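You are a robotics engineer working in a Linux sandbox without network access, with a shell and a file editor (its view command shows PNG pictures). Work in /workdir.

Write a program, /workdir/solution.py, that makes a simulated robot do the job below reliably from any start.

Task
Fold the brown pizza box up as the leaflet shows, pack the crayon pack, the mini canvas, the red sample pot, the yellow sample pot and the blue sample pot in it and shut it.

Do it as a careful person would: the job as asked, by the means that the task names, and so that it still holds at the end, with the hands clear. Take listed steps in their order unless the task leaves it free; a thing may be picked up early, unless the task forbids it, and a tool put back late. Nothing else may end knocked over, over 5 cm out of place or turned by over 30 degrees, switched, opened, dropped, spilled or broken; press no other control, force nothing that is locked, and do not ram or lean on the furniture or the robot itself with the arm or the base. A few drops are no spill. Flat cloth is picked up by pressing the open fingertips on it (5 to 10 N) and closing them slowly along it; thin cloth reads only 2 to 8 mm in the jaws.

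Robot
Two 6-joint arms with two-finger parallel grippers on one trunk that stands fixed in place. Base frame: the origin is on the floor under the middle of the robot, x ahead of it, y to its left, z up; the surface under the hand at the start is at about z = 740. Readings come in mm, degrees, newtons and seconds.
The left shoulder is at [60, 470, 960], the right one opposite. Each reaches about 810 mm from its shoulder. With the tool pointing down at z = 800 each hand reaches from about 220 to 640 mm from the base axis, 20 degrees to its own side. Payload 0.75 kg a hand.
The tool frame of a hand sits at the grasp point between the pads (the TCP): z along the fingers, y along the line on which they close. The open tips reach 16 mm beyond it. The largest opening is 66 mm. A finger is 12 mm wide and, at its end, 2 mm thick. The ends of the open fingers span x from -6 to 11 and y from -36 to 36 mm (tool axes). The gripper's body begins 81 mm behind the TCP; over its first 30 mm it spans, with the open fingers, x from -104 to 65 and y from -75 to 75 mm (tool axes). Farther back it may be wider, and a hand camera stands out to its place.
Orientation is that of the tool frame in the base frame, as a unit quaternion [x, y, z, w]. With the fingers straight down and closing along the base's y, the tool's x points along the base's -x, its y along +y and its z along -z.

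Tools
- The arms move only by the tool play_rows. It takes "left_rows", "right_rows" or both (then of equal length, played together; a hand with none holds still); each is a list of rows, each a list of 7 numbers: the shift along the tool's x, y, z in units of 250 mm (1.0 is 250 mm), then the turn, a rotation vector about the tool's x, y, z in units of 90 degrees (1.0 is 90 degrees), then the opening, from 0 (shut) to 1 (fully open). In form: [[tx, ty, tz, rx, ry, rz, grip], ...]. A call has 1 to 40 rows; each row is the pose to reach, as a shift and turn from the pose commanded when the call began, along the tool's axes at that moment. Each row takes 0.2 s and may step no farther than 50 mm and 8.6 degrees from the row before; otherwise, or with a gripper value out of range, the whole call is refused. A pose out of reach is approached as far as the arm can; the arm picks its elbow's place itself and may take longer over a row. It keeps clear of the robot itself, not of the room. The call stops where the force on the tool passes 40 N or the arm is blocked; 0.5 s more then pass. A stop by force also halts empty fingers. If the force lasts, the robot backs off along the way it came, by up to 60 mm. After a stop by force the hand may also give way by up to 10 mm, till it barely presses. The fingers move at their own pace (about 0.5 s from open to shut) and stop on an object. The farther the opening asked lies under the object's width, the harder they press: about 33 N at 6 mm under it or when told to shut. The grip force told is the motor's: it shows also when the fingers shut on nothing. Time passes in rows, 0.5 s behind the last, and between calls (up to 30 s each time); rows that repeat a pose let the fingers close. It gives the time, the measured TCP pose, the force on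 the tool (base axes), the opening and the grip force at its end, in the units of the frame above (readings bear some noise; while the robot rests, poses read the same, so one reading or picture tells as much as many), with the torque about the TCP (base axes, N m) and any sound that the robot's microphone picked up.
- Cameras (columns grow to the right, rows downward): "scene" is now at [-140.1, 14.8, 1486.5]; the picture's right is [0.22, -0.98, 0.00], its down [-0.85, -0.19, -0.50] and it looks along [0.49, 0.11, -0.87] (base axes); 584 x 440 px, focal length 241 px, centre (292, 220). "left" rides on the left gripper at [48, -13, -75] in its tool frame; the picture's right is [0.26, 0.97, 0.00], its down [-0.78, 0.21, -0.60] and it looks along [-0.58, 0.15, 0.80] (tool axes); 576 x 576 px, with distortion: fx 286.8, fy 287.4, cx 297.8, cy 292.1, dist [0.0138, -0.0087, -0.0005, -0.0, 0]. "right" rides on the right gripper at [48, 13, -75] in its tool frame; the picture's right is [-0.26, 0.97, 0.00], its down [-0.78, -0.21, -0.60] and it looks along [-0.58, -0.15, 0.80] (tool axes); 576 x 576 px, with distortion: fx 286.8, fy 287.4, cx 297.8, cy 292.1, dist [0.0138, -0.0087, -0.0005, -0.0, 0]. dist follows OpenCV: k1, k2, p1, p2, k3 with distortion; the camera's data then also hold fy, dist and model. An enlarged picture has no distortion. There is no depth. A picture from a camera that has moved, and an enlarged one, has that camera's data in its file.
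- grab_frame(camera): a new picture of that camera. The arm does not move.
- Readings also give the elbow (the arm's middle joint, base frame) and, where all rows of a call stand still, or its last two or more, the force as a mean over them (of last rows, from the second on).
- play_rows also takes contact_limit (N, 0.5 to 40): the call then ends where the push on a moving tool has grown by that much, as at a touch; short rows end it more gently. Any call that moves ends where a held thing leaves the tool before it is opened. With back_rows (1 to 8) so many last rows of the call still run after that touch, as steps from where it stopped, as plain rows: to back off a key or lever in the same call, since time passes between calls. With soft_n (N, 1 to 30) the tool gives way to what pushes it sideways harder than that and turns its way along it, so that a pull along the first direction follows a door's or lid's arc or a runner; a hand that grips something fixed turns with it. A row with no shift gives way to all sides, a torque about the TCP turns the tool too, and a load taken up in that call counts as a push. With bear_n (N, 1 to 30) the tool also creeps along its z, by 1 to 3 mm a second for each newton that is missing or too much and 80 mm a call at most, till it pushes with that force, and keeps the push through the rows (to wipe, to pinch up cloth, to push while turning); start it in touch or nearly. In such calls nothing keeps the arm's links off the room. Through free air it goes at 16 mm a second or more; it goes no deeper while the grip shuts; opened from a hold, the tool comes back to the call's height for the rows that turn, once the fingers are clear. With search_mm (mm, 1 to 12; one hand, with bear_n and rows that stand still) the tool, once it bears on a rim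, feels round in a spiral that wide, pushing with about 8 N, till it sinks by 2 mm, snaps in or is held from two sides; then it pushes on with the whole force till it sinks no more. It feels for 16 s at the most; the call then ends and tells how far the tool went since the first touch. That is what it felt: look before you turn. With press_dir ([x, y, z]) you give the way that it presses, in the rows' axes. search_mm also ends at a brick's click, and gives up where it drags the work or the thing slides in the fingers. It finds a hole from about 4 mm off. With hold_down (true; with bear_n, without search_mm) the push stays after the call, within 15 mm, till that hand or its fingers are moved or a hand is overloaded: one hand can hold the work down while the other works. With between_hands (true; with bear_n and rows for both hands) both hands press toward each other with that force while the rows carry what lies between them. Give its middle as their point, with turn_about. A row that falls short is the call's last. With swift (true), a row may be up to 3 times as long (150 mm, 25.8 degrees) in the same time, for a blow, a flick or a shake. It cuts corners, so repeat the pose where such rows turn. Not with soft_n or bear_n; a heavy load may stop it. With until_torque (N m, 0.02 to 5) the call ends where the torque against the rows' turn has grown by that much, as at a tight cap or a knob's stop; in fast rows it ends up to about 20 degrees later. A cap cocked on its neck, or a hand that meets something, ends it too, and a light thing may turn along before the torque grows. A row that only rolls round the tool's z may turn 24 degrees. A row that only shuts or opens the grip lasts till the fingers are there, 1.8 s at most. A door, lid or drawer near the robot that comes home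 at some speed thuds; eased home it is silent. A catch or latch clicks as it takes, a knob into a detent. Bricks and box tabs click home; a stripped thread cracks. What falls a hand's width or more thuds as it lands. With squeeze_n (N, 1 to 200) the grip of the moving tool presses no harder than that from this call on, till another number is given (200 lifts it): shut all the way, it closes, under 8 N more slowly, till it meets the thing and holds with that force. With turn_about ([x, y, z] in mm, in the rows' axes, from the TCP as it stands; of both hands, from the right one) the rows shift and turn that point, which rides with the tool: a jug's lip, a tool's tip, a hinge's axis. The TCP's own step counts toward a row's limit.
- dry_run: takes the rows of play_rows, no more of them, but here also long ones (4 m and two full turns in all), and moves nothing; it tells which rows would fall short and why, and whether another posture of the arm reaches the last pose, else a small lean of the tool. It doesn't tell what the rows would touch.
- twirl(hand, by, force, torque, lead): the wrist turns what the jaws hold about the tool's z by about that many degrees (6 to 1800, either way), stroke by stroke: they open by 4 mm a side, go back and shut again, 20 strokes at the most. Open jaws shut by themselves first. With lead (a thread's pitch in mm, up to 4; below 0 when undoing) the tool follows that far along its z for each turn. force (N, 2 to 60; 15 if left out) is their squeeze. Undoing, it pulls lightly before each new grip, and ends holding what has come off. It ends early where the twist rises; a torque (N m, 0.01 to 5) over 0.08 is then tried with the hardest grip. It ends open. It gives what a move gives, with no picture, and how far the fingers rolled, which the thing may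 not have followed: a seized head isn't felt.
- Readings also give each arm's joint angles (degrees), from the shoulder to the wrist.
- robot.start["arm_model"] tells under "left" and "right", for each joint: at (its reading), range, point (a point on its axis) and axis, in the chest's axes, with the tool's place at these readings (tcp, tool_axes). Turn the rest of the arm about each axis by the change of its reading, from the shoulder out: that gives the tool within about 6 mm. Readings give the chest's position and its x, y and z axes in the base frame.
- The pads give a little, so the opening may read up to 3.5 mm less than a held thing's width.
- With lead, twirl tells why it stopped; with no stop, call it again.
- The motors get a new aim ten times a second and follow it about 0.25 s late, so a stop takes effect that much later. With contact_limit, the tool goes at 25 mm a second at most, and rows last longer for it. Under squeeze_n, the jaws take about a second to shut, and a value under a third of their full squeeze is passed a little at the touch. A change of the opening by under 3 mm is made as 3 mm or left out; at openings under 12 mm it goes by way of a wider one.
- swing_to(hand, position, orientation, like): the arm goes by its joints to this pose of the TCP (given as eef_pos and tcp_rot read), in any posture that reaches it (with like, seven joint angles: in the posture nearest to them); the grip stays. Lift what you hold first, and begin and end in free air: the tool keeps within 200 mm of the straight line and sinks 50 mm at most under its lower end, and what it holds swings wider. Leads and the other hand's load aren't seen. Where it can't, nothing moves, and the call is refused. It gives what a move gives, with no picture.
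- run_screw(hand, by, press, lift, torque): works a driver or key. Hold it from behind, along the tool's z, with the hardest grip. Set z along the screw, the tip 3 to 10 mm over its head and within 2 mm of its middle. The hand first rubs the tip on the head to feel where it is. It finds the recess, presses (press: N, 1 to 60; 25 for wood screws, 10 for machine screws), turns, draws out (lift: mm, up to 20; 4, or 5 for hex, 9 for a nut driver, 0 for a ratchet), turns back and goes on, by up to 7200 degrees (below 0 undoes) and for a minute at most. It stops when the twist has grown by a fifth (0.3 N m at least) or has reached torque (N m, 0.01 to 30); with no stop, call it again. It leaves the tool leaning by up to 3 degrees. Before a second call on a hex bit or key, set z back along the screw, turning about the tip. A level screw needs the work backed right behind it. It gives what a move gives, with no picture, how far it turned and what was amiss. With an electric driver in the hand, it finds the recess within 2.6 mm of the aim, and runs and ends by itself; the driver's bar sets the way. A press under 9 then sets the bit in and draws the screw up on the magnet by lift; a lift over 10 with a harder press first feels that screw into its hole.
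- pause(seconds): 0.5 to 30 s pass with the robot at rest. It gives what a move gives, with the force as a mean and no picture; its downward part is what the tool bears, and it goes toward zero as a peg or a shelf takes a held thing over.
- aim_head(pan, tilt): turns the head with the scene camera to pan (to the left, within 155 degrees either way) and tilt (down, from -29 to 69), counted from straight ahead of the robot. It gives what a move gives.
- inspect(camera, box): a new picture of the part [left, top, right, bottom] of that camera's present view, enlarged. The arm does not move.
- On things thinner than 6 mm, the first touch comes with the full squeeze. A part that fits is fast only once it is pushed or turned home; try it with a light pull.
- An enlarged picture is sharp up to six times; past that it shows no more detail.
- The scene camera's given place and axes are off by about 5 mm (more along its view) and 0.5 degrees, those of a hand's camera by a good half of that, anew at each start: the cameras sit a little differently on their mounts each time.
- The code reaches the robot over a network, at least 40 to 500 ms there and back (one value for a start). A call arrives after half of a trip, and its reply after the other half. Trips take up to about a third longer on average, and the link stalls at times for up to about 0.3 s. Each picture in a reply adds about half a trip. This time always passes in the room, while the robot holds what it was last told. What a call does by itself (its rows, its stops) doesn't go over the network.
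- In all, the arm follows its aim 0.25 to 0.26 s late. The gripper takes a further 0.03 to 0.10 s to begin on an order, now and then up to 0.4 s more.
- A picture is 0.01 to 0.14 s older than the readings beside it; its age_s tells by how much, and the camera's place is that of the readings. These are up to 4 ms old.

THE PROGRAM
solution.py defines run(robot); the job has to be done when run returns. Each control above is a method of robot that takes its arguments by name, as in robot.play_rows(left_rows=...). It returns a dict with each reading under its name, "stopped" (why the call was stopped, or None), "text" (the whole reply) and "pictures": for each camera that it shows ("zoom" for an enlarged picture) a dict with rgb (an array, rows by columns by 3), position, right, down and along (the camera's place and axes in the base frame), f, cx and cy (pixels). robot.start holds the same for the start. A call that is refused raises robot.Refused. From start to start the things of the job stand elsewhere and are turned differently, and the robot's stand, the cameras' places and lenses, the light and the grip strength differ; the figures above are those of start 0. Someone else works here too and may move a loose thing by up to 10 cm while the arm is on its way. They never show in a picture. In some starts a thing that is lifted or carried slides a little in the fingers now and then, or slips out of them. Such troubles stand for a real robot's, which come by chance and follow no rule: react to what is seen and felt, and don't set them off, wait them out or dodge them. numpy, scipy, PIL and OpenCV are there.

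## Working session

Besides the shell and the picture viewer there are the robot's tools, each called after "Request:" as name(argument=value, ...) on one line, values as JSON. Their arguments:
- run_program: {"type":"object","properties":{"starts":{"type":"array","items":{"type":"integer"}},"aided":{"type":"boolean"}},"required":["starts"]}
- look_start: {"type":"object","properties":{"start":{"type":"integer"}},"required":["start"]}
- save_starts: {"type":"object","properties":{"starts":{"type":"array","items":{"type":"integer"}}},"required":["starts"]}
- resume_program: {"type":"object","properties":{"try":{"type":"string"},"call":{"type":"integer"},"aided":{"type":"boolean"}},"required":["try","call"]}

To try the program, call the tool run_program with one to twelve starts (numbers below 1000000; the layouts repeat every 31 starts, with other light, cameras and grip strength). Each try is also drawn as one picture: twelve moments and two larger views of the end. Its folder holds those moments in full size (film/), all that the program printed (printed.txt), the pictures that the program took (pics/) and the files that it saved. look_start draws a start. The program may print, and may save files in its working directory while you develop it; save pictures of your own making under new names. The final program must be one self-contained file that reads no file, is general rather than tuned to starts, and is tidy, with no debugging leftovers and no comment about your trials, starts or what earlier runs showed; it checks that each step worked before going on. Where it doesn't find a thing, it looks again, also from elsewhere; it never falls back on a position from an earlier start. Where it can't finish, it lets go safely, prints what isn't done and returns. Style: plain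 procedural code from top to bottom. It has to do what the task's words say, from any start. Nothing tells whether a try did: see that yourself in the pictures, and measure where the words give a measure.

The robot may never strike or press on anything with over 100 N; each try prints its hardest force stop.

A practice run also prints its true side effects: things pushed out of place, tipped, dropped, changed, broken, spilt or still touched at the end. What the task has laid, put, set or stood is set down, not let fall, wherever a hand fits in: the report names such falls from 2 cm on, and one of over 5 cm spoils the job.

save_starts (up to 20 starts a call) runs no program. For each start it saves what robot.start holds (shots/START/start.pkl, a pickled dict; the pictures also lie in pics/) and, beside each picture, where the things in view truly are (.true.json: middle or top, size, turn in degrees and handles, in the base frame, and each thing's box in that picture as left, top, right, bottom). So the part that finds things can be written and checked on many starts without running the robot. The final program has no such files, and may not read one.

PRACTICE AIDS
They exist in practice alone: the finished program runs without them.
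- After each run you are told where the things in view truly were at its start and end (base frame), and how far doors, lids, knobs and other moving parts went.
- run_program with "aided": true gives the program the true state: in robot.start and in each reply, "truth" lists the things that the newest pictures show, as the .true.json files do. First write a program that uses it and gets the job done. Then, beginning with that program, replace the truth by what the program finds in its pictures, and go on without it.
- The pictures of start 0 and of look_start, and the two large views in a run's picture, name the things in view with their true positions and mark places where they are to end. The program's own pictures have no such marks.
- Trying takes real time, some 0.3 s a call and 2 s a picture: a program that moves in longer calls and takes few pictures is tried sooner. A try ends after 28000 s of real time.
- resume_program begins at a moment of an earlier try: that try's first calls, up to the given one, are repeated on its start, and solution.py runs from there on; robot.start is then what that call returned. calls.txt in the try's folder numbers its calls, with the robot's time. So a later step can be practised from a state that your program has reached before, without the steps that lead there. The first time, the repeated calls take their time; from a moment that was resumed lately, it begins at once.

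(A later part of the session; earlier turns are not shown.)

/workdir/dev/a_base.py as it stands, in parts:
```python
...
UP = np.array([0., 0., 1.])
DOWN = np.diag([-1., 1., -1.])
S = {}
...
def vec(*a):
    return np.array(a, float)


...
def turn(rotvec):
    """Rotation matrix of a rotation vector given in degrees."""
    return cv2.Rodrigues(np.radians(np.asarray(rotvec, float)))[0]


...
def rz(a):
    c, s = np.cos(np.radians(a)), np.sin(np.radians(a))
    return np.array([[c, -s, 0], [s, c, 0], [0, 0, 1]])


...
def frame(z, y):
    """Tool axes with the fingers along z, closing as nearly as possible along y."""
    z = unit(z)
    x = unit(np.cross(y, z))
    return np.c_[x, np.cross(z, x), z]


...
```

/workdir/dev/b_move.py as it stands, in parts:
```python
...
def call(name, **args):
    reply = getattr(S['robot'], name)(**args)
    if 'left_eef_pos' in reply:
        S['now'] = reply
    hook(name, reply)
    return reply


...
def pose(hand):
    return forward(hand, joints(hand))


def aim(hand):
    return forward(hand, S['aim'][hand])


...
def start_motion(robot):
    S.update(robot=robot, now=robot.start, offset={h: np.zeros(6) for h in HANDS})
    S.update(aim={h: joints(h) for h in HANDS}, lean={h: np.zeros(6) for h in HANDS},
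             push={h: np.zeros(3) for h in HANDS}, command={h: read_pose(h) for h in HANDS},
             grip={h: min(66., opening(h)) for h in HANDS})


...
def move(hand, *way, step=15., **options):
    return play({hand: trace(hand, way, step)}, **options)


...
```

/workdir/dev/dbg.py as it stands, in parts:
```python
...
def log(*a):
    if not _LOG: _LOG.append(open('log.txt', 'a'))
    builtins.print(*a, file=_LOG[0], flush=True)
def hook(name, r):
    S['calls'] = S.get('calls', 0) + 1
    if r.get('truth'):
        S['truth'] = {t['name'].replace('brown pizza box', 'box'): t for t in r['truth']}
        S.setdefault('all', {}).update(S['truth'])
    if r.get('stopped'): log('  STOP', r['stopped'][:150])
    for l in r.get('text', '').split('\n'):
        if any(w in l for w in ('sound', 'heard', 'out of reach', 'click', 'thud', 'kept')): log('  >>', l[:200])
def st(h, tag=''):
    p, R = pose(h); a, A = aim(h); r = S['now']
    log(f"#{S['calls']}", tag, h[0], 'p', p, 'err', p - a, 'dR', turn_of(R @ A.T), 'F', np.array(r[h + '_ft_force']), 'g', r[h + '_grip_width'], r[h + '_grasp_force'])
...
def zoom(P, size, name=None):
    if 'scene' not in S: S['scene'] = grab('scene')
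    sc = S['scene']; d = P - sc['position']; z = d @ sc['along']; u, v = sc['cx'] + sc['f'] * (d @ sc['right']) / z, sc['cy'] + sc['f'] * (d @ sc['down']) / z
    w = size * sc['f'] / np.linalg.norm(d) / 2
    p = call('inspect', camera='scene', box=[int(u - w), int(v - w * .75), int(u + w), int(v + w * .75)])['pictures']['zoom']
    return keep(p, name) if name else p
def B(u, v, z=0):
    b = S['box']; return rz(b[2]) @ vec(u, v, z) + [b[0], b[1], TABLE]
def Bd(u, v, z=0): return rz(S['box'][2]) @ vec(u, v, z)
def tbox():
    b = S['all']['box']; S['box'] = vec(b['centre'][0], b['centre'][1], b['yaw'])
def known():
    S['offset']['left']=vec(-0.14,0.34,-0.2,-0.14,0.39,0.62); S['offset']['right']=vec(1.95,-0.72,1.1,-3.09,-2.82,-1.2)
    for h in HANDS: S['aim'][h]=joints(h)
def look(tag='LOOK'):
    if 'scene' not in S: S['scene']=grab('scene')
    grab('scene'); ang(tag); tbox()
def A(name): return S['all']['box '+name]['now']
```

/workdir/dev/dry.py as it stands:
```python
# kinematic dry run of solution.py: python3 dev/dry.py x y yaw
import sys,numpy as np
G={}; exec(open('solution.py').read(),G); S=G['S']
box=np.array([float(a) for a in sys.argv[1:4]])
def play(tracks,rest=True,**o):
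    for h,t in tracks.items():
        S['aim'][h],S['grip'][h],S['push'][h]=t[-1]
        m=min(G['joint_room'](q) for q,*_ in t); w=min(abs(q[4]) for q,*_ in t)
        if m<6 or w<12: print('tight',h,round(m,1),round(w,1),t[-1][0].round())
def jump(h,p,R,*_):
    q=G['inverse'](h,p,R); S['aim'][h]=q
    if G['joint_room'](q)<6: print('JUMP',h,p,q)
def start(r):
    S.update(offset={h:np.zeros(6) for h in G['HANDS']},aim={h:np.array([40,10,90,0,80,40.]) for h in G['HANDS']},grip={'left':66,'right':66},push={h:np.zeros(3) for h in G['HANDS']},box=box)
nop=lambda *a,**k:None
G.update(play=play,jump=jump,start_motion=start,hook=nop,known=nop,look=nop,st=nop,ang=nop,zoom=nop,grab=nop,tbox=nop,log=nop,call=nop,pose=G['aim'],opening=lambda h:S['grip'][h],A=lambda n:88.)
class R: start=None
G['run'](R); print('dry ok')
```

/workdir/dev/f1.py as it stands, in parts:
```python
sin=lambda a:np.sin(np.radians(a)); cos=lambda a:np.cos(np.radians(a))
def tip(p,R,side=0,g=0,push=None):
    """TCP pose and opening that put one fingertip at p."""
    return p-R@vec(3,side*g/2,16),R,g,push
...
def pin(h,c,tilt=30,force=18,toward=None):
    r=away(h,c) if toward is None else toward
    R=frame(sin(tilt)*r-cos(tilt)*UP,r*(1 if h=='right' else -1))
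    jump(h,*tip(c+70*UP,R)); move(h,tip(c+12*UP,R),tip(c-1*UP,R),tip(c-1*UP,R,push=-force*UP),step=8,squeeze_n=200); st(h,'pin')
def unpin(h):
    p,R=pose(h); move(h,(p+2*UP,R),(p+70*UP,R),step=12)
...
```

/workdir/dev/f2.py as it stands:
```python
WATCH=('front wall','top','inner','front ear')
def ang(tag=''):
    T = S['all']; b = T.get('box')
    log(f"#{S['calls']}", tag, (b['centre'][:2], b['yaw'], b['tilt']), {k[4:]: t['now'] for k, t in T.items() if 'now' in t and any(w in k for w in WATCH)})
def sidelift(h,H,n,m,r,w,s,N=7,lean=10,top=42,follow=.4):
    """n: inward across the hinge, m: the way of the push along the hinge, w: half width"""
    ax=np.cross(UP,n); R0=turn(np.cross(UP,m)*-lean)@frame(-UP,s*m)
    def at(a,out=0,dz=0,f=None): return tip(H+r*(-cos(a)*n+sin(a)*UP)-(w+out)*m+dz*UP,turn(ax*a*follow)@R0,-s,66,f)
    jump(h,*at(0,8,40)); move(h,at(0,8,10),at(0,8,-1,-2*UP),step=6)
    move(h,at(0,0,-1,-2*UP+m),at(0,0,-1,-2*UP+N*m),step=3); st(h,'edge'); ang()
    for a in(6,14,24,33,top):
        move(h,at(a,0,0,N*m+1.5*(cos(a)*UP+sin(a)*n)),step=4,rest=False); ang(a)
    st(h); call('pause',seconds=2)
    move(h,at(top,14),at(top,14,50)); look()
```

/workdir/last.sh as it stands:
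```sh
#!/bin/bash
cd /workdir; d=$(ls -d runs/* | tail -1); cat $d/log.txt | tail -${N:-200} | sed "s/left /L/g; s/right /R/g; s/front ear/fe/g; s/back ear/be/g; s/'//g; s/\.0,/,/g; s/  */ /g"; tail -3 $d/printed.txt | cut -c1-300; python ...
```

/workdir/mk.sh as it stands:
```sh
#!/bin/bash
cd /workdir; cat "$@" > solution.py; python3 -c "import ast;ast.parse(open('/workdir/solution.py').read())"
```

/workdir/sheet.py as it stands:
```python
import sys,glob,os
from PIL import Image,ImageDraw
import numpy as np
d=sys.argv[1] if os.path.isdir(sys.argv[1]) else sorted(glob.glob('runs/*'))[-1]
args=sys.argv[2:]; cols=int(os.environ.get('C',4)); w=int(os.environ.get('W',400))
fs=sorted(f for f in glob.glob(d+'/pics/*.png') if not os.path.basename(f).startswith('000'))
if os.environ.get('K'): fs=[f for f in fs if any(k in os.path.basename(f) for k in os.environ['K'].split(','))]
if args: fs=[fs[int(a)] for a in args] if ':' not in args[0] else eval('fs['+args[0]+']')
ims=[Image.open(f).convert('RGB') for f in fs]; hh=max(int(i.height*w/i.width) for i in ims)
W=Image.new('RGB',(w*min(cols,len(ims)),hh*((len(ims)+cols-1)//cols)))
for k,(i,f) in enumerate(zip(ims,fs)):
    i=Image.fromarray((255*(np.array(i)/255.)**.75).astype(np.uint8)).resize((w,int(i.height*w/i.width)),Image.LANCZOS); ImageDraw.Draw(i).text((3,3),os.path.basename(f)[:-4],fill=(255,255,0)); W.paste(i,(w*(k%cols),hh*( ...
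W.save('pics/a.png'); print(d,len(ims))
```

Request:
resume_program(try="runs/023_start1", call=259, aided=true)

```text
start 1: the program ran to its end; ended at 610 s after 43 calls; force stops 0; side effects: kit box is still touched; picture: runs/031_start1/film.png
truly, at the start (base frame, mm): brown pizza box middle [380.0, 59.0, 741.0], turned -8.0 degrees; crayon pack middle [418.0, -220.0, 748.0], turned -6.0 degrees; brown pizza box inside top [380.0, 60.0, 742.0], turned -8.0 degrees; mini canvas middle [317.0, -277.0, 748.0], turned -21.0 degrees; red sample pot middle [566.0, -125.0, 749.0], turned -114.0 degrees; yellow sample pot middle [537.0, -236.0, 749.0], turned -144.0 degrees; blue sample pot middle [608.0, -263.0, 749.0], turned -45.0 degrees; brown pizza box front wall middle [362.0, -61.0, 741.0], turned to -0.0 degrees (shut 90.0, open 0.0); brown pizza box left side middle [264.0, 76.0, 741.0], turned to -0.0 degrees (shut 90.0, open 0.0); brown pizza box wall top middle [358.0, -89.0, 741.0], turned to -0.0 degrees (shut 90.0, open 0.0); brown pizza box left front ear middle [246.0, -44.0, 741.0], turned to -0.0 degrees (shut 90.0, open 0.0); brown pizza box right side middle [495.0, 42.0, 741.0], turned to 0.0 degrees (shut 90.0, open 0.0); brown pizza box inner wall middle [354.0, -116.0, 741.0], turned to -0.0 degrees (shut 90.0, open 0.0); brown pizza box back wall middle [397.0, 178.0, 741.0], turned to -0.0 degrees (shut 90.0, open 0.0); brown pizza box right front ear middle [477.0, -78.0, 741.0], turned to -0.0 degrees (shut 90.0, open 0.0); brown pizza box left back ear middle [282.0, 195.0, 741.0], turned to 0.0 degrees (shut 90.0, open 0.0)
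truly, at the end (base frame, mm): brown pizza box middle [382.0, 93.0, 741.0], turned -9.0 degrees; crayon pack middle [418.0, -220.0, 748.0], turned -6.0 degrees; brown pizza box inside top [382.0, 94.0, 742.0], turned -9.0 degrees; mini canvas middle [317.0, -277.0, 748.0], turned -21.0 degrees; red sample pot middle [566.0, -125.0, 749.0], turned -114.0 degrees; yellow sample pot middle [537.0, -236.0, 749.0], turned -144.0 degrees; blue sample pot middle [608.0, -263.0, 749.0], turned -45.0 degrees; brown pizza box back wall middle [401.0, 212.0, 741.0], turned to 0.2 degrees (shut 90.0, open 0.0); brown pizza box right back ear middle [462.0, 174.0, 769.0], turned to 89.4 degrees (shut 90.0, open 0.0); brown pizza box left back ear middle [332.0, 195.0, 769.0], turned to 87.8 degrees (shut 90.0, open 0.0); brown pizza box right front ear middle [431.0, -9.0, 770.0], turned to 88.8 degrees (shut 90.0, open 0.0); brown pizza box left front ear middle [304.0, 12.0, 769.0], turned to 89.7 degrees (shut 90.0, open 0.0); brown pizza box front wall middle [363.0, -27.0, 741.0], turned to 0.1 degrees (shut 90.0, open 0.0); brown pizza box wall top middle [359.0, -55.0, 741.0], turned to 0.6 degrees (shut 90.0, open 0.0); brown pizza box right side middle [475.0, 78.0, 767.0], turned to 84.2 degrees (shut 90.0, open 0.0); brown pizza box left side middle [290.0, 107.0, 767.0], turned to 84.5 degrees (shut 90.0, open 0.0)
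truly, parts that move: brown pizza box front wall turns from 90 (shut) to 0 (open) degrees: -0 at the start, -0 to 12.9 on the way, 0.1 at the end; brown pizza box left side turns from 90 (shut) to 0 (open) degrees: -0 at the start, -0 to 84.5 on the way, 84.5 at the end; brown pizza box wall top turns from 90 (shut) to 0 (open) degrees: -0 at the start, -0 to 3 on the way, 0.6 at the end; brown pizza box left front ear turns from 90 (shut) to 0 (open) degrees: -0 at the start, -0 to 89.9 on the way, 89.7 at the end; brown pizza box right side turns from 90 (shut) to 0 (open) degrees: 0 at the start, 0 to 84.2 on the way, 84.2 at the end; brown pizza box inner wall turns from 90 (shut) to 0 (open) degrees: -0 at the start, -0 to 2.1 on the way, 0.8 at the end; brown pizza box back wall turns from 90 (shut) to 0 (open) degrees: -0 at the start, -0 to 0.2 on the way, 0.2 at the end; brown pizza box right front ear turns from 90 (shut) to 0 (open) degrees: -0 at the start, -0 to 89 on the way, 88.8 at the end
```

```bash
cd /workdir; K=zoom C=3 W=450 ./last.sh | sed 's/Lside: 84.5, //'
```

```text
#3 LOOK ([383, 92.0], -9, 0) {Lfe: 89.9, Rside: 84.2, front wall: 0.1, wall top: -0, inner wall: -0, Rfe: 89.0}
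#7 pin l p [379.8 47.7 753.8] err [ 0.4 -2.3 1. ] dR [-0.3 0.1 0.1] F [ 3.4 -2. 22.7] g 0.0 25.5
#8 LOOK ([381, 94.0], -9, 0) {Lfe: 89.8, Rside: 84.2, front wall: 0.1, wall top: -0, inner wall: -0, Rfe: 88.9}
#11 edge r p [296.8 -79.6 762.5] err [0.4 0.9 2. ] dR [-0. 0.1 0.3] F [-7.5 -0.9 1.7] g 66.0 0.2
#11 ([381, 94.0], -9, 0) {Lfe: 89.8, Rside: 84.2, front wall: 0.1, wall top: -0, inner wall: -0, Rfe: 88.9}
#12 6 ([381, 94.0], -9, 0) {Lfe: 89.8, Rside: 84.2, front wall: 5.2, wall top: 0.3, inner wall: -0, Rfe: 88.9}
#13 14 ([381, 94.0], -9, 0) {Lfe: 89.8, Rside: 84.2, front wall: 12.9, wall top: 3, inner wall: 2.1, Rfe: 88.9}
#14 24 ([381, 94.0], -9, 0) {Lfe: 89.8, Rside: 84.2, front wall: 0.3, wall top: 0.6, inner wall: 0.8, Rfe: 88.9}
#15 33 ([381, 94.0], -9, 0) {Lfe: 89.8, Rside: 84.2, front wall: 0.3, wall top: 0.6, inner wall: 0.8, Rfe: 88.9}
#16 42 ([381, 94.0], -9, 0) {Lfe: 89.8, Rside: 84.2, front wall: 0.3, wall top: 0.6, inner wall: 0.8, Rfe: 88.9}
#16 r p [311.3 -58.2 822.9] err [10.9 -3.1 2.3] dR [ 0.3 -1. -0.5] F [-3.1 -5.9 0.4] g 66.0 0.1
#19 LOOK ([381, 94.0], -9, 0) {Lfe: 89.8, Rside: 84.2, front wall: 0.3, wall top: 0.6, inner wall: 0.8, Rfe: 88.9}
#23 pin l p [391.9 150.3 753.7] err [-1. 0.7 0.2] dR [ 0.1 0.3 -0. ] F [-4.2 4.4 23. ] g 0.0 25.9
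#24 LOOK ([382, 93.0], -9, 0) {Lfe: 89.8, Rside: 84.2, front wall: 0.1, wall top: 0.6, inner wall: 0.8, Rfe: 88.9}
#27 (-95, 18, 0, 35) ([382, 93.0], -9, 0) {Lfe: 89.7, Rside: 84.2, front wall: 0.1, wall top: 0.6, inner wall: 0.8, Rfe: 88.8}
#27 r p [ 352.6 -105. 769.8] err [-1.2 -1.2 -1.3] dR [-0.1 0.1 -0.2] F [-0.6 -0.5 -0.1] g 0.0 23.0
#28 (-78, 38, 0, 35) ([382, 93.0], -9, 0) {Lfe: 89.7, Rside: 84.2, front wall: 0.1, wall top: 0.6, inner wall: 0.8, Rfe: 88.8}
#28 r p [356.1 -88.7 788.9] err [-0.5 -1.7 -2.2] dR [-0.2 0.2 -0. ] F [-1.2 -1. -0.7] g 0.0 22.5
#29 (-55, 58, 0, 35) ([382, 93.0], -9, 0) {Lfe: 89.7, Rside: 84.2, front wall: 0.1, wall top: 0.6, inner wall: 0.8, Rfe: 88.8}
#29 r p [360.9 -64.3 810.6] err [ 0.8 -0. -0.5] dR [-0. 0.1 -0.1] F [-0.5 -0.1 -0.2] g 0.0 23.1
#30 (-30, 72, 0, 25) ([382, 93.0], -9, 0) {Lfe: 89.7, Rside: 84.2, front wall: 0.1, wall top: 0.6, inner wall: 0.8, Rfe: 88.8}
#30 r p [363.7 -38.3 826.8] err [-0.7 -1.1 0.3] dR [-0. 0.2 -0.1] F [-0.7 -0.7 -0.1] g 0.0 22.5
#31 (0, 80, 10, 20) ([382, 93.0], -9, 0) {Lfe: 89.7, Rside: 84.2, front wall: 0.1, wall top: 0.6, inner wall: 0.8, Rfe: 88.8}
#31 r p [369.3 -12.1 833.7] err [ 0.7 -1.2 0.3] dR [-0.2 -0.1 -0. ] F [-1.8 -1.7 -1.2] g 9.9 0.1
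#32 (16, 78, 30, 20) ([382, 93.0], -9, 0) {Lfe: 89.7, Rside: 84.2, front wall: 0.1, wall top: 0.6, inner wall: 0.8, Rfe: 88.8}
#32 r p [369.1 -6. 828. ] err [-0.5 -1.6 0.1] dR [-0.1 0.1 -0.1] F [-3.1 -2.9 -0.1] g 30.1 0.1
#33 (29, 68, 50, 20) ([382, 93.0], -9, 0) {Lfe: 89.7, Rside: 84.2, front wall: 0.1, wall top: 0.6, inner wall: 0.8, Rfe: 88.8}
#33 r p [369.2 -0.7 817.6] err [-0.9 0.2 3.2] dR [ 0.1 0.1 -0.1] F [-2.4 -3.6 -0.1] g 49.9 0.0
#34 (37, 54, 60, 20) ([382, 93.0], -9, 0) {Lfe: 89.7, Rside: 84.2, front wall: 0.1, wall top: 0.6, inner wall: 0.8, Rfe: 88.8}
#34 r p [370.7 2.2 799.8] err [ 0. -0.2 1.1] dR [ 0.1 -0.1 -0.1] F [ 0.6 1. -0.6] g 59.8 0.1
#35 (36, 36, 52, 15) ([382, 93.0], -9, 0) {Lfe: 89.7, Rside: 84.2, front wall: 0.1, wall top: 0.6, inner wall: 0.8, Rfe: 88.8}
#35 r p [370.9 5.1 786.8] err [-0.4 -0.7 2.1] dR [ 0. 0.1 -0.1] F [-2.1 -1.2 -0.1] g 51.8 0.1
#36 (28, 24, 38, 10) ([382, 93.0], -9, 0) {Lfe: 89.7, Rside: 84.2, front wall: 0.1, wall top: 0.6, inner wall: 0.8, Rfe: 88.8}
#36 r p [370.4 5.2 778.6] err [-0.8 -0.3 2.1] dR [-0. -0. -0.1] F [-1.9 -1.8 0.2] g 37.8 0.1
#37 (17, 16, 24, 5) ([382, 93.0], -9, 0) {Lfe: 89.7, Rside: 84.2, front wall: 0.1, wall top: 0.6, inner wall: 0.8, Rfe: 88.8}
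#37 r p [368. 3.6 771.6] err [-2.7 0.9 0.7] dR [0. 0.2 0. ] F [ 1.3 2. -0.5] g 23.9 0.1
#38 (11, 14, 14, 0) ([382, 93.0], -9, 0) {Lfe: 89.7, Rside: 84.2, front wall: 0.1, wall top: 0.6, inner wall: 0.8, Rfe: 88.8}
#38 r p [370.5 2.5 771.2] err [-0.3 -0.6 1.2] dR [0. 0.1 0. ] F [ 0.4 2.1 -0.4] g 13.9 0.1
#39 (5, 14, 3, 0) ([382, 93.0], -9, 0) {Lfe: 89.7, Rside: 84.2, front wall: 0.1, wall top: 0.6, inner wall: 0.8, Rfe: 88.8}
#39 r p [370.1 2.5 769.7] err [-0.6 -0. -0.3] dR [0.1 0.1 0.1] F [ 3.8 5.5 -0.5] g 3.7 0.1
#43 LOOK ([382, 93.0], -9, 0) {Lfe: 89.7, Rside: 84.2, front wall: 0.1, wall top: 0.6, inner wall: 0.8, Rfe: 88.8}
runs/031_start1 4
302 609.9 s inspect
```

```bash
cd /workdir; cat > dev/e10.py <<'E'
def probe(h,H,n,m,r,w,s,N,lean,down,follow,yaw=0,top=13):
    ax=np.cross(UP,n); R0=rz(yaw)@turn(np.cross(UP,m)*-lean)@frame(-UP,s*m)
    def at(a,out=0,dz=0,f=None): return tip(H+r*(-cos(a)*n+sin(a)*UP)-(w+out)*m+dz*UP,turn(ax*a*follow)@R0,-s,66,f)
    def rel():
        p,R=pose(h); t=p+R@vec(3,-s*33,16)-H; a,b,c=A('front wall'),A('wall top'),A('inner wall')
        e=lambda k:-cos(k)*n+sin(k)*UP
        o=52*e(a)+4.9*e(a+b); d=t-o; k=a+b+c
        return (round(a,1),round(float(d@(cos(k)*UP+sin(k)*n)),1),round(float(d@e(k)),1),round(float(t@m+w),1))
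    out=[]
    move(h,at(0,8,20),at(0,8,6),at(0,8,-1,-down*UP),step=6); out.append(rel())
    move(h,at(0,0,-1,-2*UP+m),at(0,0,-1,-2*UP+N*m),step=3); out.append(rel())
    for a in(4,8,top):
        move(h,at(a,0,0,N*m+1.5*(cos(a)*UP+sin(a)*n)),step=4,rest=False); out.append(rel())
    for k in range(2): call('pause',seconds=2); out.append(rel())
    log('N',N,'lean',lean,'down',down,'follow',follow,'yaw',yaw,out, S['all']['box']['centre'],S['all']['box']['yaw'])
    move(h,at(top,14),at(0,14,30))
def run(robot):
    start_motion(robot); hook('',robot.start); known(); look()
    jump('left',aim('left')[0]+60*UP,aim('left')[1])
    jump('right',vec(380,-150,900),DOWN)
    pin('left',B(0,-60),force=25,tilt=30,toward=Bd(0,-1)); look()
    h='right'; H=B(0,-94.6); n=Bd(0,1)
    jump(h,*tip(B(-100,-182,50),frame(-UP,Bd(-1,0)),1,66))
    for a in((7,10,2,0),(7,10,7,0),(12,10,7,0),(7,3,7,0),(7,20,7,0),(7,10,7,1),(7,10,7,0,8),(7,10,7,0,-8)):
        probe(h,H,n,Bd(1,0),88,86,-1,*a)
E
./mk.sh dev/a_base.py dev/b_move.py dev/dbg.py dev/f1.py dev/f2.py dev/e10.py; sed -i 's/nop=lambda/S["all"]={"box":{"centre":0,"yaw":0}}\nnop=lambda/' dev/dry.py; python3 dev/dry.py 383 92 -9
```

```text
dry ok
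```

Request:
resume_program(try="runs/023_start1", call=259, aided=true)

```text
start 1: the program ran to its end; ended at 670 s after 72 calls; force stops 0; side effects: kit box is still touched; picture: runs/032_start1/film.png
truly, at the start (base frame, mm): brown pizza box middle [380.0, 59.0, 741.0], turned -8.0 degrees; crayon pack middle [418.0, -220.0, 748.0], turned -6.0 degrees; brown pizza box inside top [380.0, 60.0, 742.0], turned -8.0 degrees; mini canvas middle [317.0, -277.0, 748.0], turned -21.0 degrees; red sample pot middle [566.0, -125.0, 749.0], turned -114.0 degrees; yellow sample pot middle [537.0, -236.0, 749.0], turned -144.0 degrees; blue sample pot middle [608.0, -263.0, 749.0], turned -45.0 degrees; brown pizza box front wall middle [362.0, -61.0, 741.0], turned to -0.0 degrees (shut 90.0, open 0.0); brown pizza box left side middle [264.0, 76.0, 741.0], turned to -0.0 degrees (shut 90.0, open 0.0); brown pizza box wall top middle [358.0, -89.0, 741.0], turned to -0.0 degrees (shut 90.0, open 0.0); brown pizza box left front ear middle [246.0, -44.0, 741.0], turned to -0.0 degrees (shut 90.0, open 0.0); brown pizza box right side middle [495.0, 42.0, 741.0], turned to 0.0 degrees (shut 90.0, open 0.0); brown pizza box inner wall middle [354.0, -116.0, 741.0], turned to -0.0 degrees (shut 90.0, open 0.0); brown pizza box back wall middle [397.0, 178.0, 741.0], turned to -0.0 degrees (shut 90.0, open 0.0); brown pizza box right front ear middle [477.0, -78.0, 741.0], turned to -0.0 degrees (shut 90.0, open 0.0); brown pizza box left back ear middle [282.0, 195.0, 741.0], turned to 0.0 degrees (shut 90.0, open 0.0)
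truly, at the end (base frame, mm): brown pizza box middle [382.0, 96.0, 741.0], turned -7.0 degrees; crayon pack middle [418.0, -220.0, 748.0], turned -6.0 degrees; brown pizza box inside top [382.0, 97.0, 742.0], turned -7.0 degrees; mini canvas middle [317.0, -277.0, 748.0], turned -21.0 degrees; red sample pot middle [566.0, -125.0, 749.0], turned -114.0 degrees; yellow sample pot middle [537.0, -236.0, 749.0], turned -144.0 degrees; blue sample pot middle [608.0, -263.0, 749.0], turned -45.0 degrees; brown pizza box front wall middle [368.0, -24.0, 741.0], turned to 0.1 degrees (shut 90.0, open 0.0); brown pizza box right front ear middle [435.0, -4.0, 770.0], turned to 88.8 degrees (shut 90.0, open 0.0); brown pizza box left front ear middle [307.0, 12.0, 769.0], turned to 89.7 degrees (shut 90.0, open 0.0); brown pizza box inner wall middle [361.0, -80.0, 742.0], turned to 0.6 degrees (shut 90.0, open 0.0); brown pizza box wall top middle [364.0, -52.0, 741.0], turned to 0.5 degrees (shut 90.0, open 0.0); brown pizza box right side middle [475.0, 85.0, 767.0], turned to 84.1 degrees (shut 90.0, open 0.0); brown pizza box left side middle [289.0, 107.0, 767.0], turned to 84.5 degrees (shut 90.0, open 0.0); brown pizza box right back ear middle [458.0, 180.0, 769.0], turned to 89.3 degrees (shut 90.0, open 0.0); brown pizza box left back ear middle [328.0, 196.0, 769.0], turned to 87.7 degrees (shut 90.0, open 0.0)
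truly, parts that move: brown pizza box front wall turns from 90 (shut) to 0 (open) degrees: -0 at the start, -0 to 13.3 on the way, 0.1 at the end; brown pizza box left side turns from 90 (shut) to 0 (open) degrees: -0 at the start, -0 to 84.5 on the way, 84.5 at the end; brown pizza box wall top turns from 90 (shut) to 0 (open) degrees: -0 at the start, -0 to 5.1 on the way, 0.5 at the end; brown pizza box left front ear turns from 90 (shut) to 0 (open) degrees: -0 at the start, -0 to 89.9 on the way, 89.7 at the end; brown pizza box right side turns from 90 (shut) to 0 (open) degrees: 0 at the start, 0 to 84.2 on the way, 84.1 at the end; brown pizza box inner wall turns from 90 (shut) to 0 (open) degrees: -0 at the start, -0 to 4.2 on the way, 0.6 at the end; brown pizza box back wall turns from 90 (shut) to 0 (open) degrees: -0 at the start, -0 to 0.1 on the way, 0 at the end; brown pizza box right front ear turns from 90 (shut) to 0 (open) degrees: -0 at the start, -0 to 89 on the way, 88.8 at the end
```

```bash
cd /workdir; K=zoom C=3 W=450 ./last.sh | sed 's/Lside: 84.5, //'
```

```text
#3 LOOK ([383, 92.0], -9, 0) {Lfe: 89.9, front wall: 0.1, wall top: -0, inner wall: -0, Rfe: 89.0}
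#7 pin l p [378.7 39.4 752.9] err [ 0.9 -0.7 0. ] dR [-0.1 0.1 0.3] F [ 3.4 -2.3 26. ] g 0.0 25.5
#8 LOOK ([382, 93.0], -9, 0) {Lfe: 89.8, front wall: 0.1, wall top: -0, inner wall: -0, Rfe: 88.9}
N 7 lean 10 down 2 follow 0 yaw 0 [(0.1, 0.5, 31.5, -9.0), (0, 0.6, 31.2, -0.9), (2.7, 0.7, 31.1, -0.7), (6.5, -0.7, 31.9, -1.0), (0, 19.7, 30.3, 7.6), (0, 21.8, 29, 9.0), (0, 23, 28, 9.4)] [382, 93, 741.0] -9.0
N 7 lean 10 down 7 follow 0 yaw 0 [(0, -1.1, 30.9, -7.4), (0, -0.3, 30.9, 0.0), (4.5, -0.8, 30.3, 0.1), (7.4, -1.3, 30.7, 0.3), (11.2, -2.7, 30.2, 0.8), (12, -3, 29.9, 0.4), (12.5, -3, 29.7, 0.5)] [382, 94, 741.0] -9.0
N 12 lean 10 down 7 follow 0 yaw 0 [(0.2, -0.4, 31.3, -7.7), (0.3, -0.1, 32.4, 3.9), (4.1, -0.4, 31.8, 4.5), (8.5, -1.7, 31.9, 5.1), (12, -3.2, 32.7, 5.5), (12.6, -3.3, 32.6, 5.9), (13, -3.1, 32.2, 6.1)] [382, 95, 741.0] -7.0
N 7 lean 3 down 7 follow 0 yaw 0 [(0.2, -0.1, 33.8, -7.2), (0, -0.3, 33.8, -6.0), (2.8, -0.3, 35.6, 5.8), (6, -0.9, 34.9, 5.7), (0, 21.6, 29.9, 9.6), (0, 22.5, 29.4, 10.8), (0, 23.7, 28.5, 11.2)] [382, 95, 741.0] -7.0
N 7 lean 20 down 7 follow 0 yaw 0 [(0, -0.6, 34.4, -8.8), (0, 0.1, 32.3, 5.9), (4, -0.8, 32.4, 6.0), (7.7, -1.8, 32.6, 5.2), (12.3, -2.7, 32.1, 5.5), (13, -2.5, 32.2, 5.6), (13.3, -3.2, 32, 5.8)] [382, 95, 741.0] -7.0
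N 7 lean 10 down 7 follow 1 yaw 0 [(0.2, -0, 34.6, -7.0), (0.2, -0.5, 35.7, 6.4), (4.3, -0.5, 35.4, 6.6), (7.5, -1, 35, 6.1), (11.5, -1.8, 35.2, 7.0), (11.5, -1.1, 34.7, 6.5), (11.5, -1.4, 34.3, 6.6)] [382, 95, 741.0] -7.0
N 7 lean 10 down 7 follow 0 yaw 8 [(0.1, -0.4, 31.3, -6.8), (0.1, -0.5, 35.6, 6.5), (1.9, -0.7, 35.2, 6.6), (5.2, -0.6, 34.5, 6.5), (10.5, -1.2, 33.8, 6.3), (10.6, -1, 33.4, 6.8), (10.7, -1, 33.2, 7.1)] [382, 96, 741.0] -7.0
N 7 lean 10 down 7 follow 0 yaw -8 [(0.2, -0.3, 31.5, -7.4), (0.2, 0.4, 32.9, 5.7), (4.2, -0.8, 33, 5.6), (6.8, -1.1, 33.3, 5.7), (11.4, -2.3, 33, 5.7), (11.7, -2.7, 32.7, 6.0), (11.9, -2.7, 32.5, 6.3)] [382, 96, 741.0] -7.0
runs/032_start1 1
331 670.0 s play_rows
```

```bash
cd /workdir; python3 - <<'E'
s=open('dev/f2.py').read()
s=s.replace("at(0,8,-1,-2*UP),step=6)","at(0,8,-1,-7*UP),step=6)").replace("at(0,0,-1,-2*UP+m),at(0,0,-1,-2*UP+N*m)","at(0,0,-1,-3*UP+2*m),at(0,0,-1,-3*UP+N*m)")
open('dev/f2.py','w').write(s)
E
cat > dev/e10.py <<'E'
WATCH=('front wall','top','inner','right front ear','right side')
def run(robot):
    start_motion(robot); hook('',robot.start); known(); look()
    jump('left',aim('left')[0]+60*UP,aim('left')[1])
    jump('right',vec(380,-150,900),DOWN)
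    pin('left',B(0,-60),force=25,tilt=30,toward=Bd(0,-1)); look()
    h='right'; H=B(0,-94.6); n=Bd(0,1); L=105.5; s=1; N=4
    sidelift(h,H,n,Bd(1,0),88,86,-1,N=8,lean=15,follow=.2)
    zoom(H,300)
    assert A('front wall')>8
    unpin('left'); pin('left',B(0,50),force=18,tilt=25,toward=Bd(0,-1)); look(); H=B(0,-94.6); n=Bd(0,1)
    ax=np.cross(UP,n)
    def inn(x,z,g,t,f=None): return tip(H+x*n+z*UP,turn(ax*-t)@frame(-UP,s*n),s,g,f)
    jump(h,*inn(-125,100,0,35)); move(h,inn(-125,100,0,35),inn(-120,15,0,35))
    for w in((-95,18,0,35),(-78,38,0,35),(-55,58,0,35),(-30,72,0,25),(0,80,10,20),(16,78,30,20),(29,68,50,20),(37,54,60,20),(36,36,52,15),(28,24,38,10),(17,16,24,5),(11,14,14,0),(5,14,3,0)):
        move(h,inn(*w),step=6); ang(w)
        if w[2]>=30 or w[3]<10: st(h)
    zoom(H,300)
    move(h,inn(15,18,25,0)); move(h,inn(15,80,25,0)); look(); zoom(B(0,0),400)
E
./mk.sh dev/a_base.py dev/b_move.py dev/dbg.py dev/f1.py dev/f2.py dev/e10.py;  python3 dev/dry.py 383 92 -9
```

```text
dry ok
```

Request:
resume_program(try="runs/023_start1", call=259, aided=true)

```text
start 1: the program crashed; ended at 569 s after 19 calls; force stops 0; side effects: kit box is still touched; picture: runs/033_start1/film.png
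truly, at the start (base frame, mm): brown pizza box middle [380.0, 59.0, 741.0], turned -8.0 degrees; crayon pack middle [418.0, -220.0, 748.0], turned -6.0 degrees; brown pizza box inside top [380.0, 60.0, 742.0], turned -8.0 degrees; mini canvas middle [317.0, -277.0, 748.0], turned -21.0 degrees; red sample pot middle [566.0, -125.0, 749.0], turned -114.0 degrees; yellow sample pot middle [537.0, -236.0, 749.0], turned -144.0 degrees; blue sample pot middle [608.0, -263.0, 749.0], turned -45.0 degrees; brown pizza box front wall middle [362.0, -61.0, 741.0], turned to -0.0 degrees (shut 90.0, open 0.0); brown pizza box left side middle [264.0, 76.0, 741.0], turned to -0.0 degrees (shut 90.0, open 0.0); brown pizza box wall top middle [358.0, -89.0, 741.0], turned to -0.0 degrees (shut 90.0, open 0.0); brown pizza box left front ear middle [246.0, -44.0, 741.0], turned to -0.0 degrees (shut 90.0, open 0.0); brown pizza box right side middle [495.0, 42.0, 741.0], turned to 0.0 degrees (shut 90.0, open 0.0); brown pizza box inner wall middle [354.0, -116.0, 741.0], turned to -0.0 degrees (shut 90.0, open 0.0); brown pizza box back wall middle [397.0, 178.0, 741.0], turned to -0.0 degrees (shut 90.0, open 0.0); brown pizza box right front ear middle [477.0, -78.0, 741.0], turned to -0.0 degrees (shut 90.0, open 0.0); brown pizza box left back ear middle [282.0, 195.0, 741.0], turned to 0.0 degrees (shut 90.0, open 0.0)
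truly, at the end (base frame, mm): brown pizza box middle [381.0, 94.0, 741.0], turned -9.0 degrees; crayon pack middle [418.0, -220.0, 748.0], turned -6.0 degrees; brown pizza box inside top [381.0, 95.0, 742.0], turned -9.0 degrees; mini canvas middle [317.0, -277.0, 748.0], turned -21.0 degrees; red sample pot middle [566.0, -125.0, 749.0], turned -114.0 degrees; blue sample pot middle [608.0, -263.0, 749.0], turned -45.0 degrees; brown pizza box front wall middle [363.0, -25.0, 741.0], turned to 0.2 degrees (shut 90.0, open 0.0); brown pizza box right front ear middle [431.0, -7.0, 770.0], turned to 88.9 degrees (shut 90.0, open 0.0); brown pizza box left front ear middle [304.0, 12.0, 769.0], turned to 89.8 degrees (shut 90.0, open 0.0); brown pizza box wall top middle [359.0, -53.0, 741.0], turned to 0.8 degrees (shut 90.0, open 0.0); brown pizza box right side middle [474.0, 80.0, 767.0], turned to 84.2 degrees (shut 90.0, open 0.0); brown pizza box left side middle [289.0, 108.0, 767.0], turned to 84.5 degrees (shut 90.0, open 0.0); brown pizza box inner wall middle [355.0, -81.0, 742.0], turned to 0.9 degrees (shut 90.0, open 0.0); brown pizza box right back ear middle [460.0, 175.0, 769.0], turned to 89.4 degrees (shut 90.0, open 0.0); brown pizza box left back ear middle [330.0, 196.0, 769.0], turned to 87.9 degrees (shut 90.0, open 0.0); brown pizza box back wall middle [399.0, 213.0, 741.0], turned to 0.0 degrees (shut 90.0, open 0.0)
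truly, parts that move: brown pizza box front wall turns from 90 (shut) to 0 (open) degrees: -0 at the start, -0 to 11.6 on the way, 0.2 at the end; brown pizza box left side turns from 90 (shut) to 0 (open) degrees: -0 at the start, -0 to 84.5 on the way, 84.5 at the end; brown pizza box wall top turns from 90 (shut) to 0 (open) degrees: -0 at the start, -0.1 to 3.3 on the way, 0.8 at the end; brown pizza box left front ear turns from 90 (shut) to 0 (open) degrees: -0 at the start, -0 to 89.9 on the way, 89.8 at the end; brown pizza box right side turns from 90 (shut) to 0 (open) degrees: 0 at the start, 0 to 84.2 on the way, 84.2 at the end; brown pizza box inner wall turns from 90 (shut) to 0 (open) degrees: -0 at the start, -0 to 2.5 on the way, 0.9 at the end; brown pizza box back wall turns from 90 (shut) to 0 (open) degrees: -0 at the start, -0 to 0.1 on the way, 0 at the end; brown pizza box right front ear turns from 90 (shut) to 0 (open) degrees: -0 at the start, -0 to 89 on the way, 88.9 at the end
Traceback (most recent call last):
  File "solution.py", line 363, in run
    assert A('front wall')>8
           ^^^^^^^^^^^^^^^^^
AssertionError
```

```bash
cd /workdir; K=zoom C=3 W=450 ./last.sh | sed 's/Lside: 84.5, //'
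```

```text
#3 LOOK ([383, 92.0], -9, 0) {Rside: 84.2, front wall: 0.1, wall top: -0, inner wall: -0, Rfe: 89.0}
#7 pin l p [379.5 38.7 753.5] err [ 1.6 -1.4 0.6] dR [-0.2 -0. 0.3] F [ 4.6 -4.3 25.2] g 0.0 25.6
#8 LOOK ([381, 93.0], -9, 0) {Rside: 84.2, front wall: 0.1, wall top: -0, inner wall: -0, Rfe: 88.9}
#11 edge r p [296.6 -76.5 765.2] err [ 1.3 -1.2 2.2] dR [-0.2 -0. 0.2] F [-6.5 -0.5 1.3] g 66.0 0.1
#11 ([381, 94.0], -9, 0) {Rside: 84.2, front wall: 0, wall top: -0.1, inner wall: 0, Rfe: 88.9}
#12 6 ([381, 94.0], -9, 0) {Rside: 84.2, front wall: 3.9, wall top: 0.4, inner wall: 0.1, Rfe: 88.9}
#13 14 ([381, 94.0], -9, 0) {Rside: 84.2, front wall: 11.6, wall top: 3.3, inner wall: 2.5, Rfe: 88.9}
#14 24 ([381, 94.0], -9, 0) {Rside: 84.2, front wall: 0.2, wall top: 0.9, inner wall: 0.9, Rfe: 88.9}
#15 33 ([381, 94.0], -9, 0) {Rside: 84.2, front wall: 0.2, wall top: 0.9, inner wall: 0.9, Rfe: 88.9}
#16 42 ([381, 94.0], -9, 0) {Rside: 84.2, front wall: 0.2, wall top: 0.8, inner wall: 0.9, Rfe: 88.9}
#16 r p [313.1 -54. 825.6] err [13.6 -4.5 3.4] dR [ 0.2 -1. -0.6] F [-3.4 -5.3 0.2] g 66.0 0.0
#19 LOOK ([381, 94.0], -9, 0) {Rside: 84.2, front wall: 0.2, wall top: 0.8, inner wall: 0.9, Rfe: 88.9}
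    assert A('front wall')>8
           ^^^^^^^^^^^^^^^^^
AssertionError
runs/033_start1 2
278 568.9 s inspect
```

```bash
cd /workdir; cat > dev/e10.py <<'E'
def probe(h,H,n,m,r,w,s,N,lean,down,follow,yaw=0,top=13):
    ax=np.cross(UP,n); R0=rz(yaw)@turn(np.cross(UP,m)*-lean)@frame(-UP,s*m)
    def at(a,out=0,dz=0,f=None): return tip(H+r*(-cos(a)*n+sin(a)*UP)-(w+out)*m+dz*UP,turn(ax*a*follow)@R0,-s,66,f)
    def rel():
        p,R=pose(h); t=p+R@vec(3,-s*33,16)-H; a,b,c=A('front wall'),A('wall top'),A('inner wall')
        e=lambda k:-cos(k)*n+sin(k)*UP
        o=52*e(a)+4.9*e(a+b); d=t-o; k=a+b+c
        log((a,b,c),round(float(d@(cos(k)*UP+sin(k)*n)),1),round(float(d@e(k)),1),round(float(t@m+w),1),np.array(S['now'][h+'_ft_force']),p-aim(h)[0])
    move(h,at(0,8,20),at(0,8,6),at(0,8,-1,-down*UP),step=6); rel()
    move(h,at(0,0,-1,-3*UP+m),at(0,0,-1,-3*UP+N*m),step=3); rel()
    for a in(4,8,12,14,16,18,20,22,24,27,30,34,38):
        move(h,at(a,0,0,N*m+1.5*(cos(a)*UP+sin(a)*n)),step=4,rest=False); rel()
        if a in(4,14,18,24): zoom(H+r*(-cos(a)*n+sin(a)*UP)-w*m,90)
        if A('front wall')<2 and a>5: break
    move(h,at(a,14),at(a,14,30)); look()
def run(robot):
    start_motion(robot); hook('',robot.start); known(); look()
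    jump('left',aim('left')[0]+60*UP,aim('left')[1])
    jump('right',vec(380,-150,900),DOWN)
    pin('left',B(0,-60),force=25,tilt=30,toward=Bd(0,-1)); look()
    h='right'; H=B(0,-94.6); n=Bd(0,1)
    jump(h,*tip(B(-100,-182,50),frame(-UP,Bd(-1,0)),1,66))
    probe(h,H,n,Bd(1,0),88,86,-1,8,15,7,0.2)
E
./mk.sh dev/a_base.py dev/b_move.py dev/dbg.py dev/f1.py dev/f2.py dev/e10.py
```

```text
(no output)
```

Request:
resume_program(try="runs/023_start1", call=259, aided=true)

```text
start 1: the program ran to its end; ended at 562 s after 15 calls; force stops 0; side effects: kit box is still touched; picture: runs/034_start1/film.png
truly, at the start (base frame, mm): brown pizza box middle [380.0, 59.0, 741.0], turned -8.0 degrees; crayon pack middle [418.0, -220.0, 748.0], turned -6.0 degrees; brown pizza box inside top [380.0, 60.0, 742.0], turned -8.0 degrees; mini canvas middle [317.0, -277.0, 748.0], turned -21.0 degrees; red sample pot middle [566.0, -125.0, 749.0], turned -114.0 degrees; yellow sample pot middle [537.0, -236.0, 749.0], turned -144.0 degrees; blue sample pot middle [608.0, -263.0, 749.0], turned -45.0 degrees; brown pizza box front wall middle [362.0, -61.0, 741.0], turned to -0.0 degrees (shut 90.0, open 0.0); brown pizza box left side middle [264.0, 76.0, 741.0], turned to -0.0 degrees (shut 90.0, open 0.0); brown pizza box wall top middle [358.0, -89.0, 741.0], turned to -0.0 degrees (shut 90.0, open 0.0); brown pizza box left front ear middle [246.0, -44.0, 741.0], turned to -0.0 degrees (shut 90.0, open 0.0); brown pizza box right side middle [495.0, 42.0, 741.0], turned to 0.0 degrees (shut 90.0, open 0.0); brown pizza box inner wall middle [354.0, -116.0, 741.0], turned to -0.0 degrees (shut 90.0, open 0.0); brown pizza box back wall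 middle [397.0, 178.0, 741.0], turned to -0.0 degrees (shut 90.0, open 0.0); brown pizza box right front ear middle [477.0, -78.0, 741.0], turned to -0.0 degrees (shut 90.0, open 0.0); brown pizza box left back ear middle [282.0, 195.0, 741.0], turned to 0.0 degrees (shut 90.0, open 0.0)
truly, at the end (base frame, mm): brown pizza box middle [382.0, 93.0, 741.0], turned -9.0 degrees; crayon pack middle [418.0, -220.0, 748.0], turned -6.0 degrees; brown pizza box inside top [382.0, 94.0, 742.0], turned -9.0 degrees; mini canvas middle [317.0, -277.0, 748.0], turned -21.0 degrees; red sample pot middle [566.0, -125.0, 749.0], turned -114.0 degrees; yellow sample pot middle [537.0, -236.0, 749.0], turned -144.0 degrees; blue sample pot middle [608.0, -263.0, 749.0], turned -45.0 degrees; brown pizza box front wall middle [363.0, -26.0, 741.0], turned to 0.0 degrees (shut 90.0, open 0.0); brown pizza box right front ear middle [431.0, -9.0, 770.0], turned to 88.9 degrees (shut 90.0, open 0.0); brown pizza box left front ear middle [304.0, 12.0, 769.0], turned to 89.8 degrees (shut 90.0, open 0.0); brown pizza box inner wall middle [354.0, -82.0, 741.0], turned to 0.1 degrees (shut 90.0, open 0.0); brown pizza box wall top middle [359.0, -54.0, 741.0], turned to 0.5 degrees (shut 90.0, open 0.0); brown pizza box right side middle [474.0, 79.0, 767.0], turned to 84.2 degrees (shut 90.0, open 0.0); brown pizza box left side middle [289.0, 107.0, 767.0], turned to 84.5 degrees (shut 90.0, open 0.0); brown pizza box right back ear middle [461.0, 174.0, 769.0], turned to 89.4 degrees (shut 90.0, open 0.0); brown pizza box left back ear middle [331.0, 195.0, 769.0], turned to 87.9 degrees (shut 90.0, open 0.0)
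truly, parts that move: brown pizza box front wall turns from 90 (shut) to 0 (open) degrees: -0 at the start, -0 to 3.2 on the way, 0 at the end; brown pizza box left side turns from 90 (shut) to 0 (open) degrees: -0 at the start, -0 to 84.5 on the way, 84.5 at the end; brown pizza box wall top turns from 90 (shut) to 0 (open) degrees: -0 at the start, -0 to 0.5 on the way, 0.5 at the end; brown pizza box left front ear turns from 90 (shut) to 0 (open) degrees: -0 at the start, -0 to 89.9 on the way, 89.8 at the end; brown pizza box right side turns from 90 (shut) to 0 (open) degrees: 0 at the start, 0 to 84.2 on the way, 84.2 at the end; brown pizza box inner wall turns from 90 (shut) to 0 (open) degrees: -0 at the start, -0 to 0.1 on the way, 0.1 at the end; brown pizza box back wall turns from 90 (shut) to 0 (open) degrees: -0 at the start, -0 to 0.1 on the way, 0 at the end; brown pizza box right front ear turns from 90 (shut) to 0 (open) degrees: -0 at the start, -0 to 89 on the way, 88.9 at the end
```

```bash
cd /workdir; K=zoom C=2 W=500 ./last.sh | sed 's/Lside: 84.5, //'
```

```text
#3 LOOK ([383, 92.0], -9, 0) {Lfe: 89.9, front wall: 0.1, wall top: -0, inner wall: -0, Rfe: 89.0}
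#7 pin l p [379.3 39. 753.1] err [ 1.5 -1.2 0.3] dR [-0.2 0. 0.5] F [ 4.7 -4.5 24.8] g 0.0 25.6
#8 LOOK ([382, 93.0], -9, 0) {Lfe: 89.8, front wall: 0.1, wall top: -0, inner wall: -0, Rfe: 88.9}
(0.1, -0, -0.0) 0.8 31.5 -8.4 [-1.4 -3.2 11.8] [-0.5 0.1 2. ]
(0.1, -0, -0.0) 1.4 31.1 0.2 [-8.5 1.3 3. ] [0.3 0.2 2.5]
(3.1, -0, -0.0) 0.6 31.3 0.7 [-8. -1.2 -4.4] [ 0.7 -0.4 -0.8]
(0, 0.5, 0.1) 13.5 31.6 9.9 [-0.3 -0.5 -3.9] [ 9.4 -3. 1.9]
#16 LOOK ([382, 93.0], -9, 0) {Lfe: 89.8, front wall: 0, wall top: 0.5, inner wall: 0.1, Rfe: 88.9}
runs/034_start1 2
274 562.2 s grab_frame
```

```bash
cd /workdir; cat > dev/e10.py <<'E'
def probe(h,H,n,m,r,w,s,N,lean,seat,skew,top=14):
    ax=np.cross(UP,n); R0=turn(np.cross(UP,m)*-lean)@frame(-UP*cos(skew)+n*sin(skew),s*m)
    def at(a,out=0,dz=0,f=None,dr=0): return tip(H+(r+dr)*(-cos(a)*n+sin(a)*UP)-(w+out)*m+dz*UP,R0,-s,66,f)
    jump(h,*at(0,8,25))
    move(h,at(0,8,6),at(0,8,-1,-4*UP),at(0,0,-1,-3*UP+2*m),at(0,0,-1,-3*UP+N*m),at(0,0,-1,-seat*UP+N*m),step=4)
    up=lambda a,dr=0: at(a,0,0,N*m+1.5*(cos(a)*UP+sin(a)*n),dr)
    move(h,up(4),up(8),up(top),step=4,rest=False); out=[A('front wall')]
    for k in range(4):
        if out[-1]<3: break
        move(h,up(top,8),up(top,-8),up(top),step=4,rest=False); out.append(A('front wall'))
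    log('N',N,'lean',lean,'seat',seat,'skew',skew,out, S['all']['box']['centre'],S['all']['box']['yaw'])
    move(h,at(top,14),at(0,14,30))
def run(robot):
    start_motion(robot); hook('',robot.start); known(); look()
    jump('left',aim('left')[0]+60*UP,aim('left')[1])
    jump('right',vec(380,-150,900),DOWN)
    pin('left',B(0,-60),force=25,tilt=30,toward=Bd(0,-1)); look()
    h='right'
    for rep in range(2):
      for lean in(8,15,25):
        for seat in(3,18):
          for skew in(0,12):
            tbox(); probe(h,B(0,-94.6),Bd(0,1),Bd(1,0),88,86,-1,7,lean,seat,skew)
E
./mk.sh dev/a_base.py dev/b_move.py dev/dbg.py dev/f1.py dev/f2.py dev/e10.py;  python3 dev/dry.py 383 92 -9
```

```text
dry ok
```

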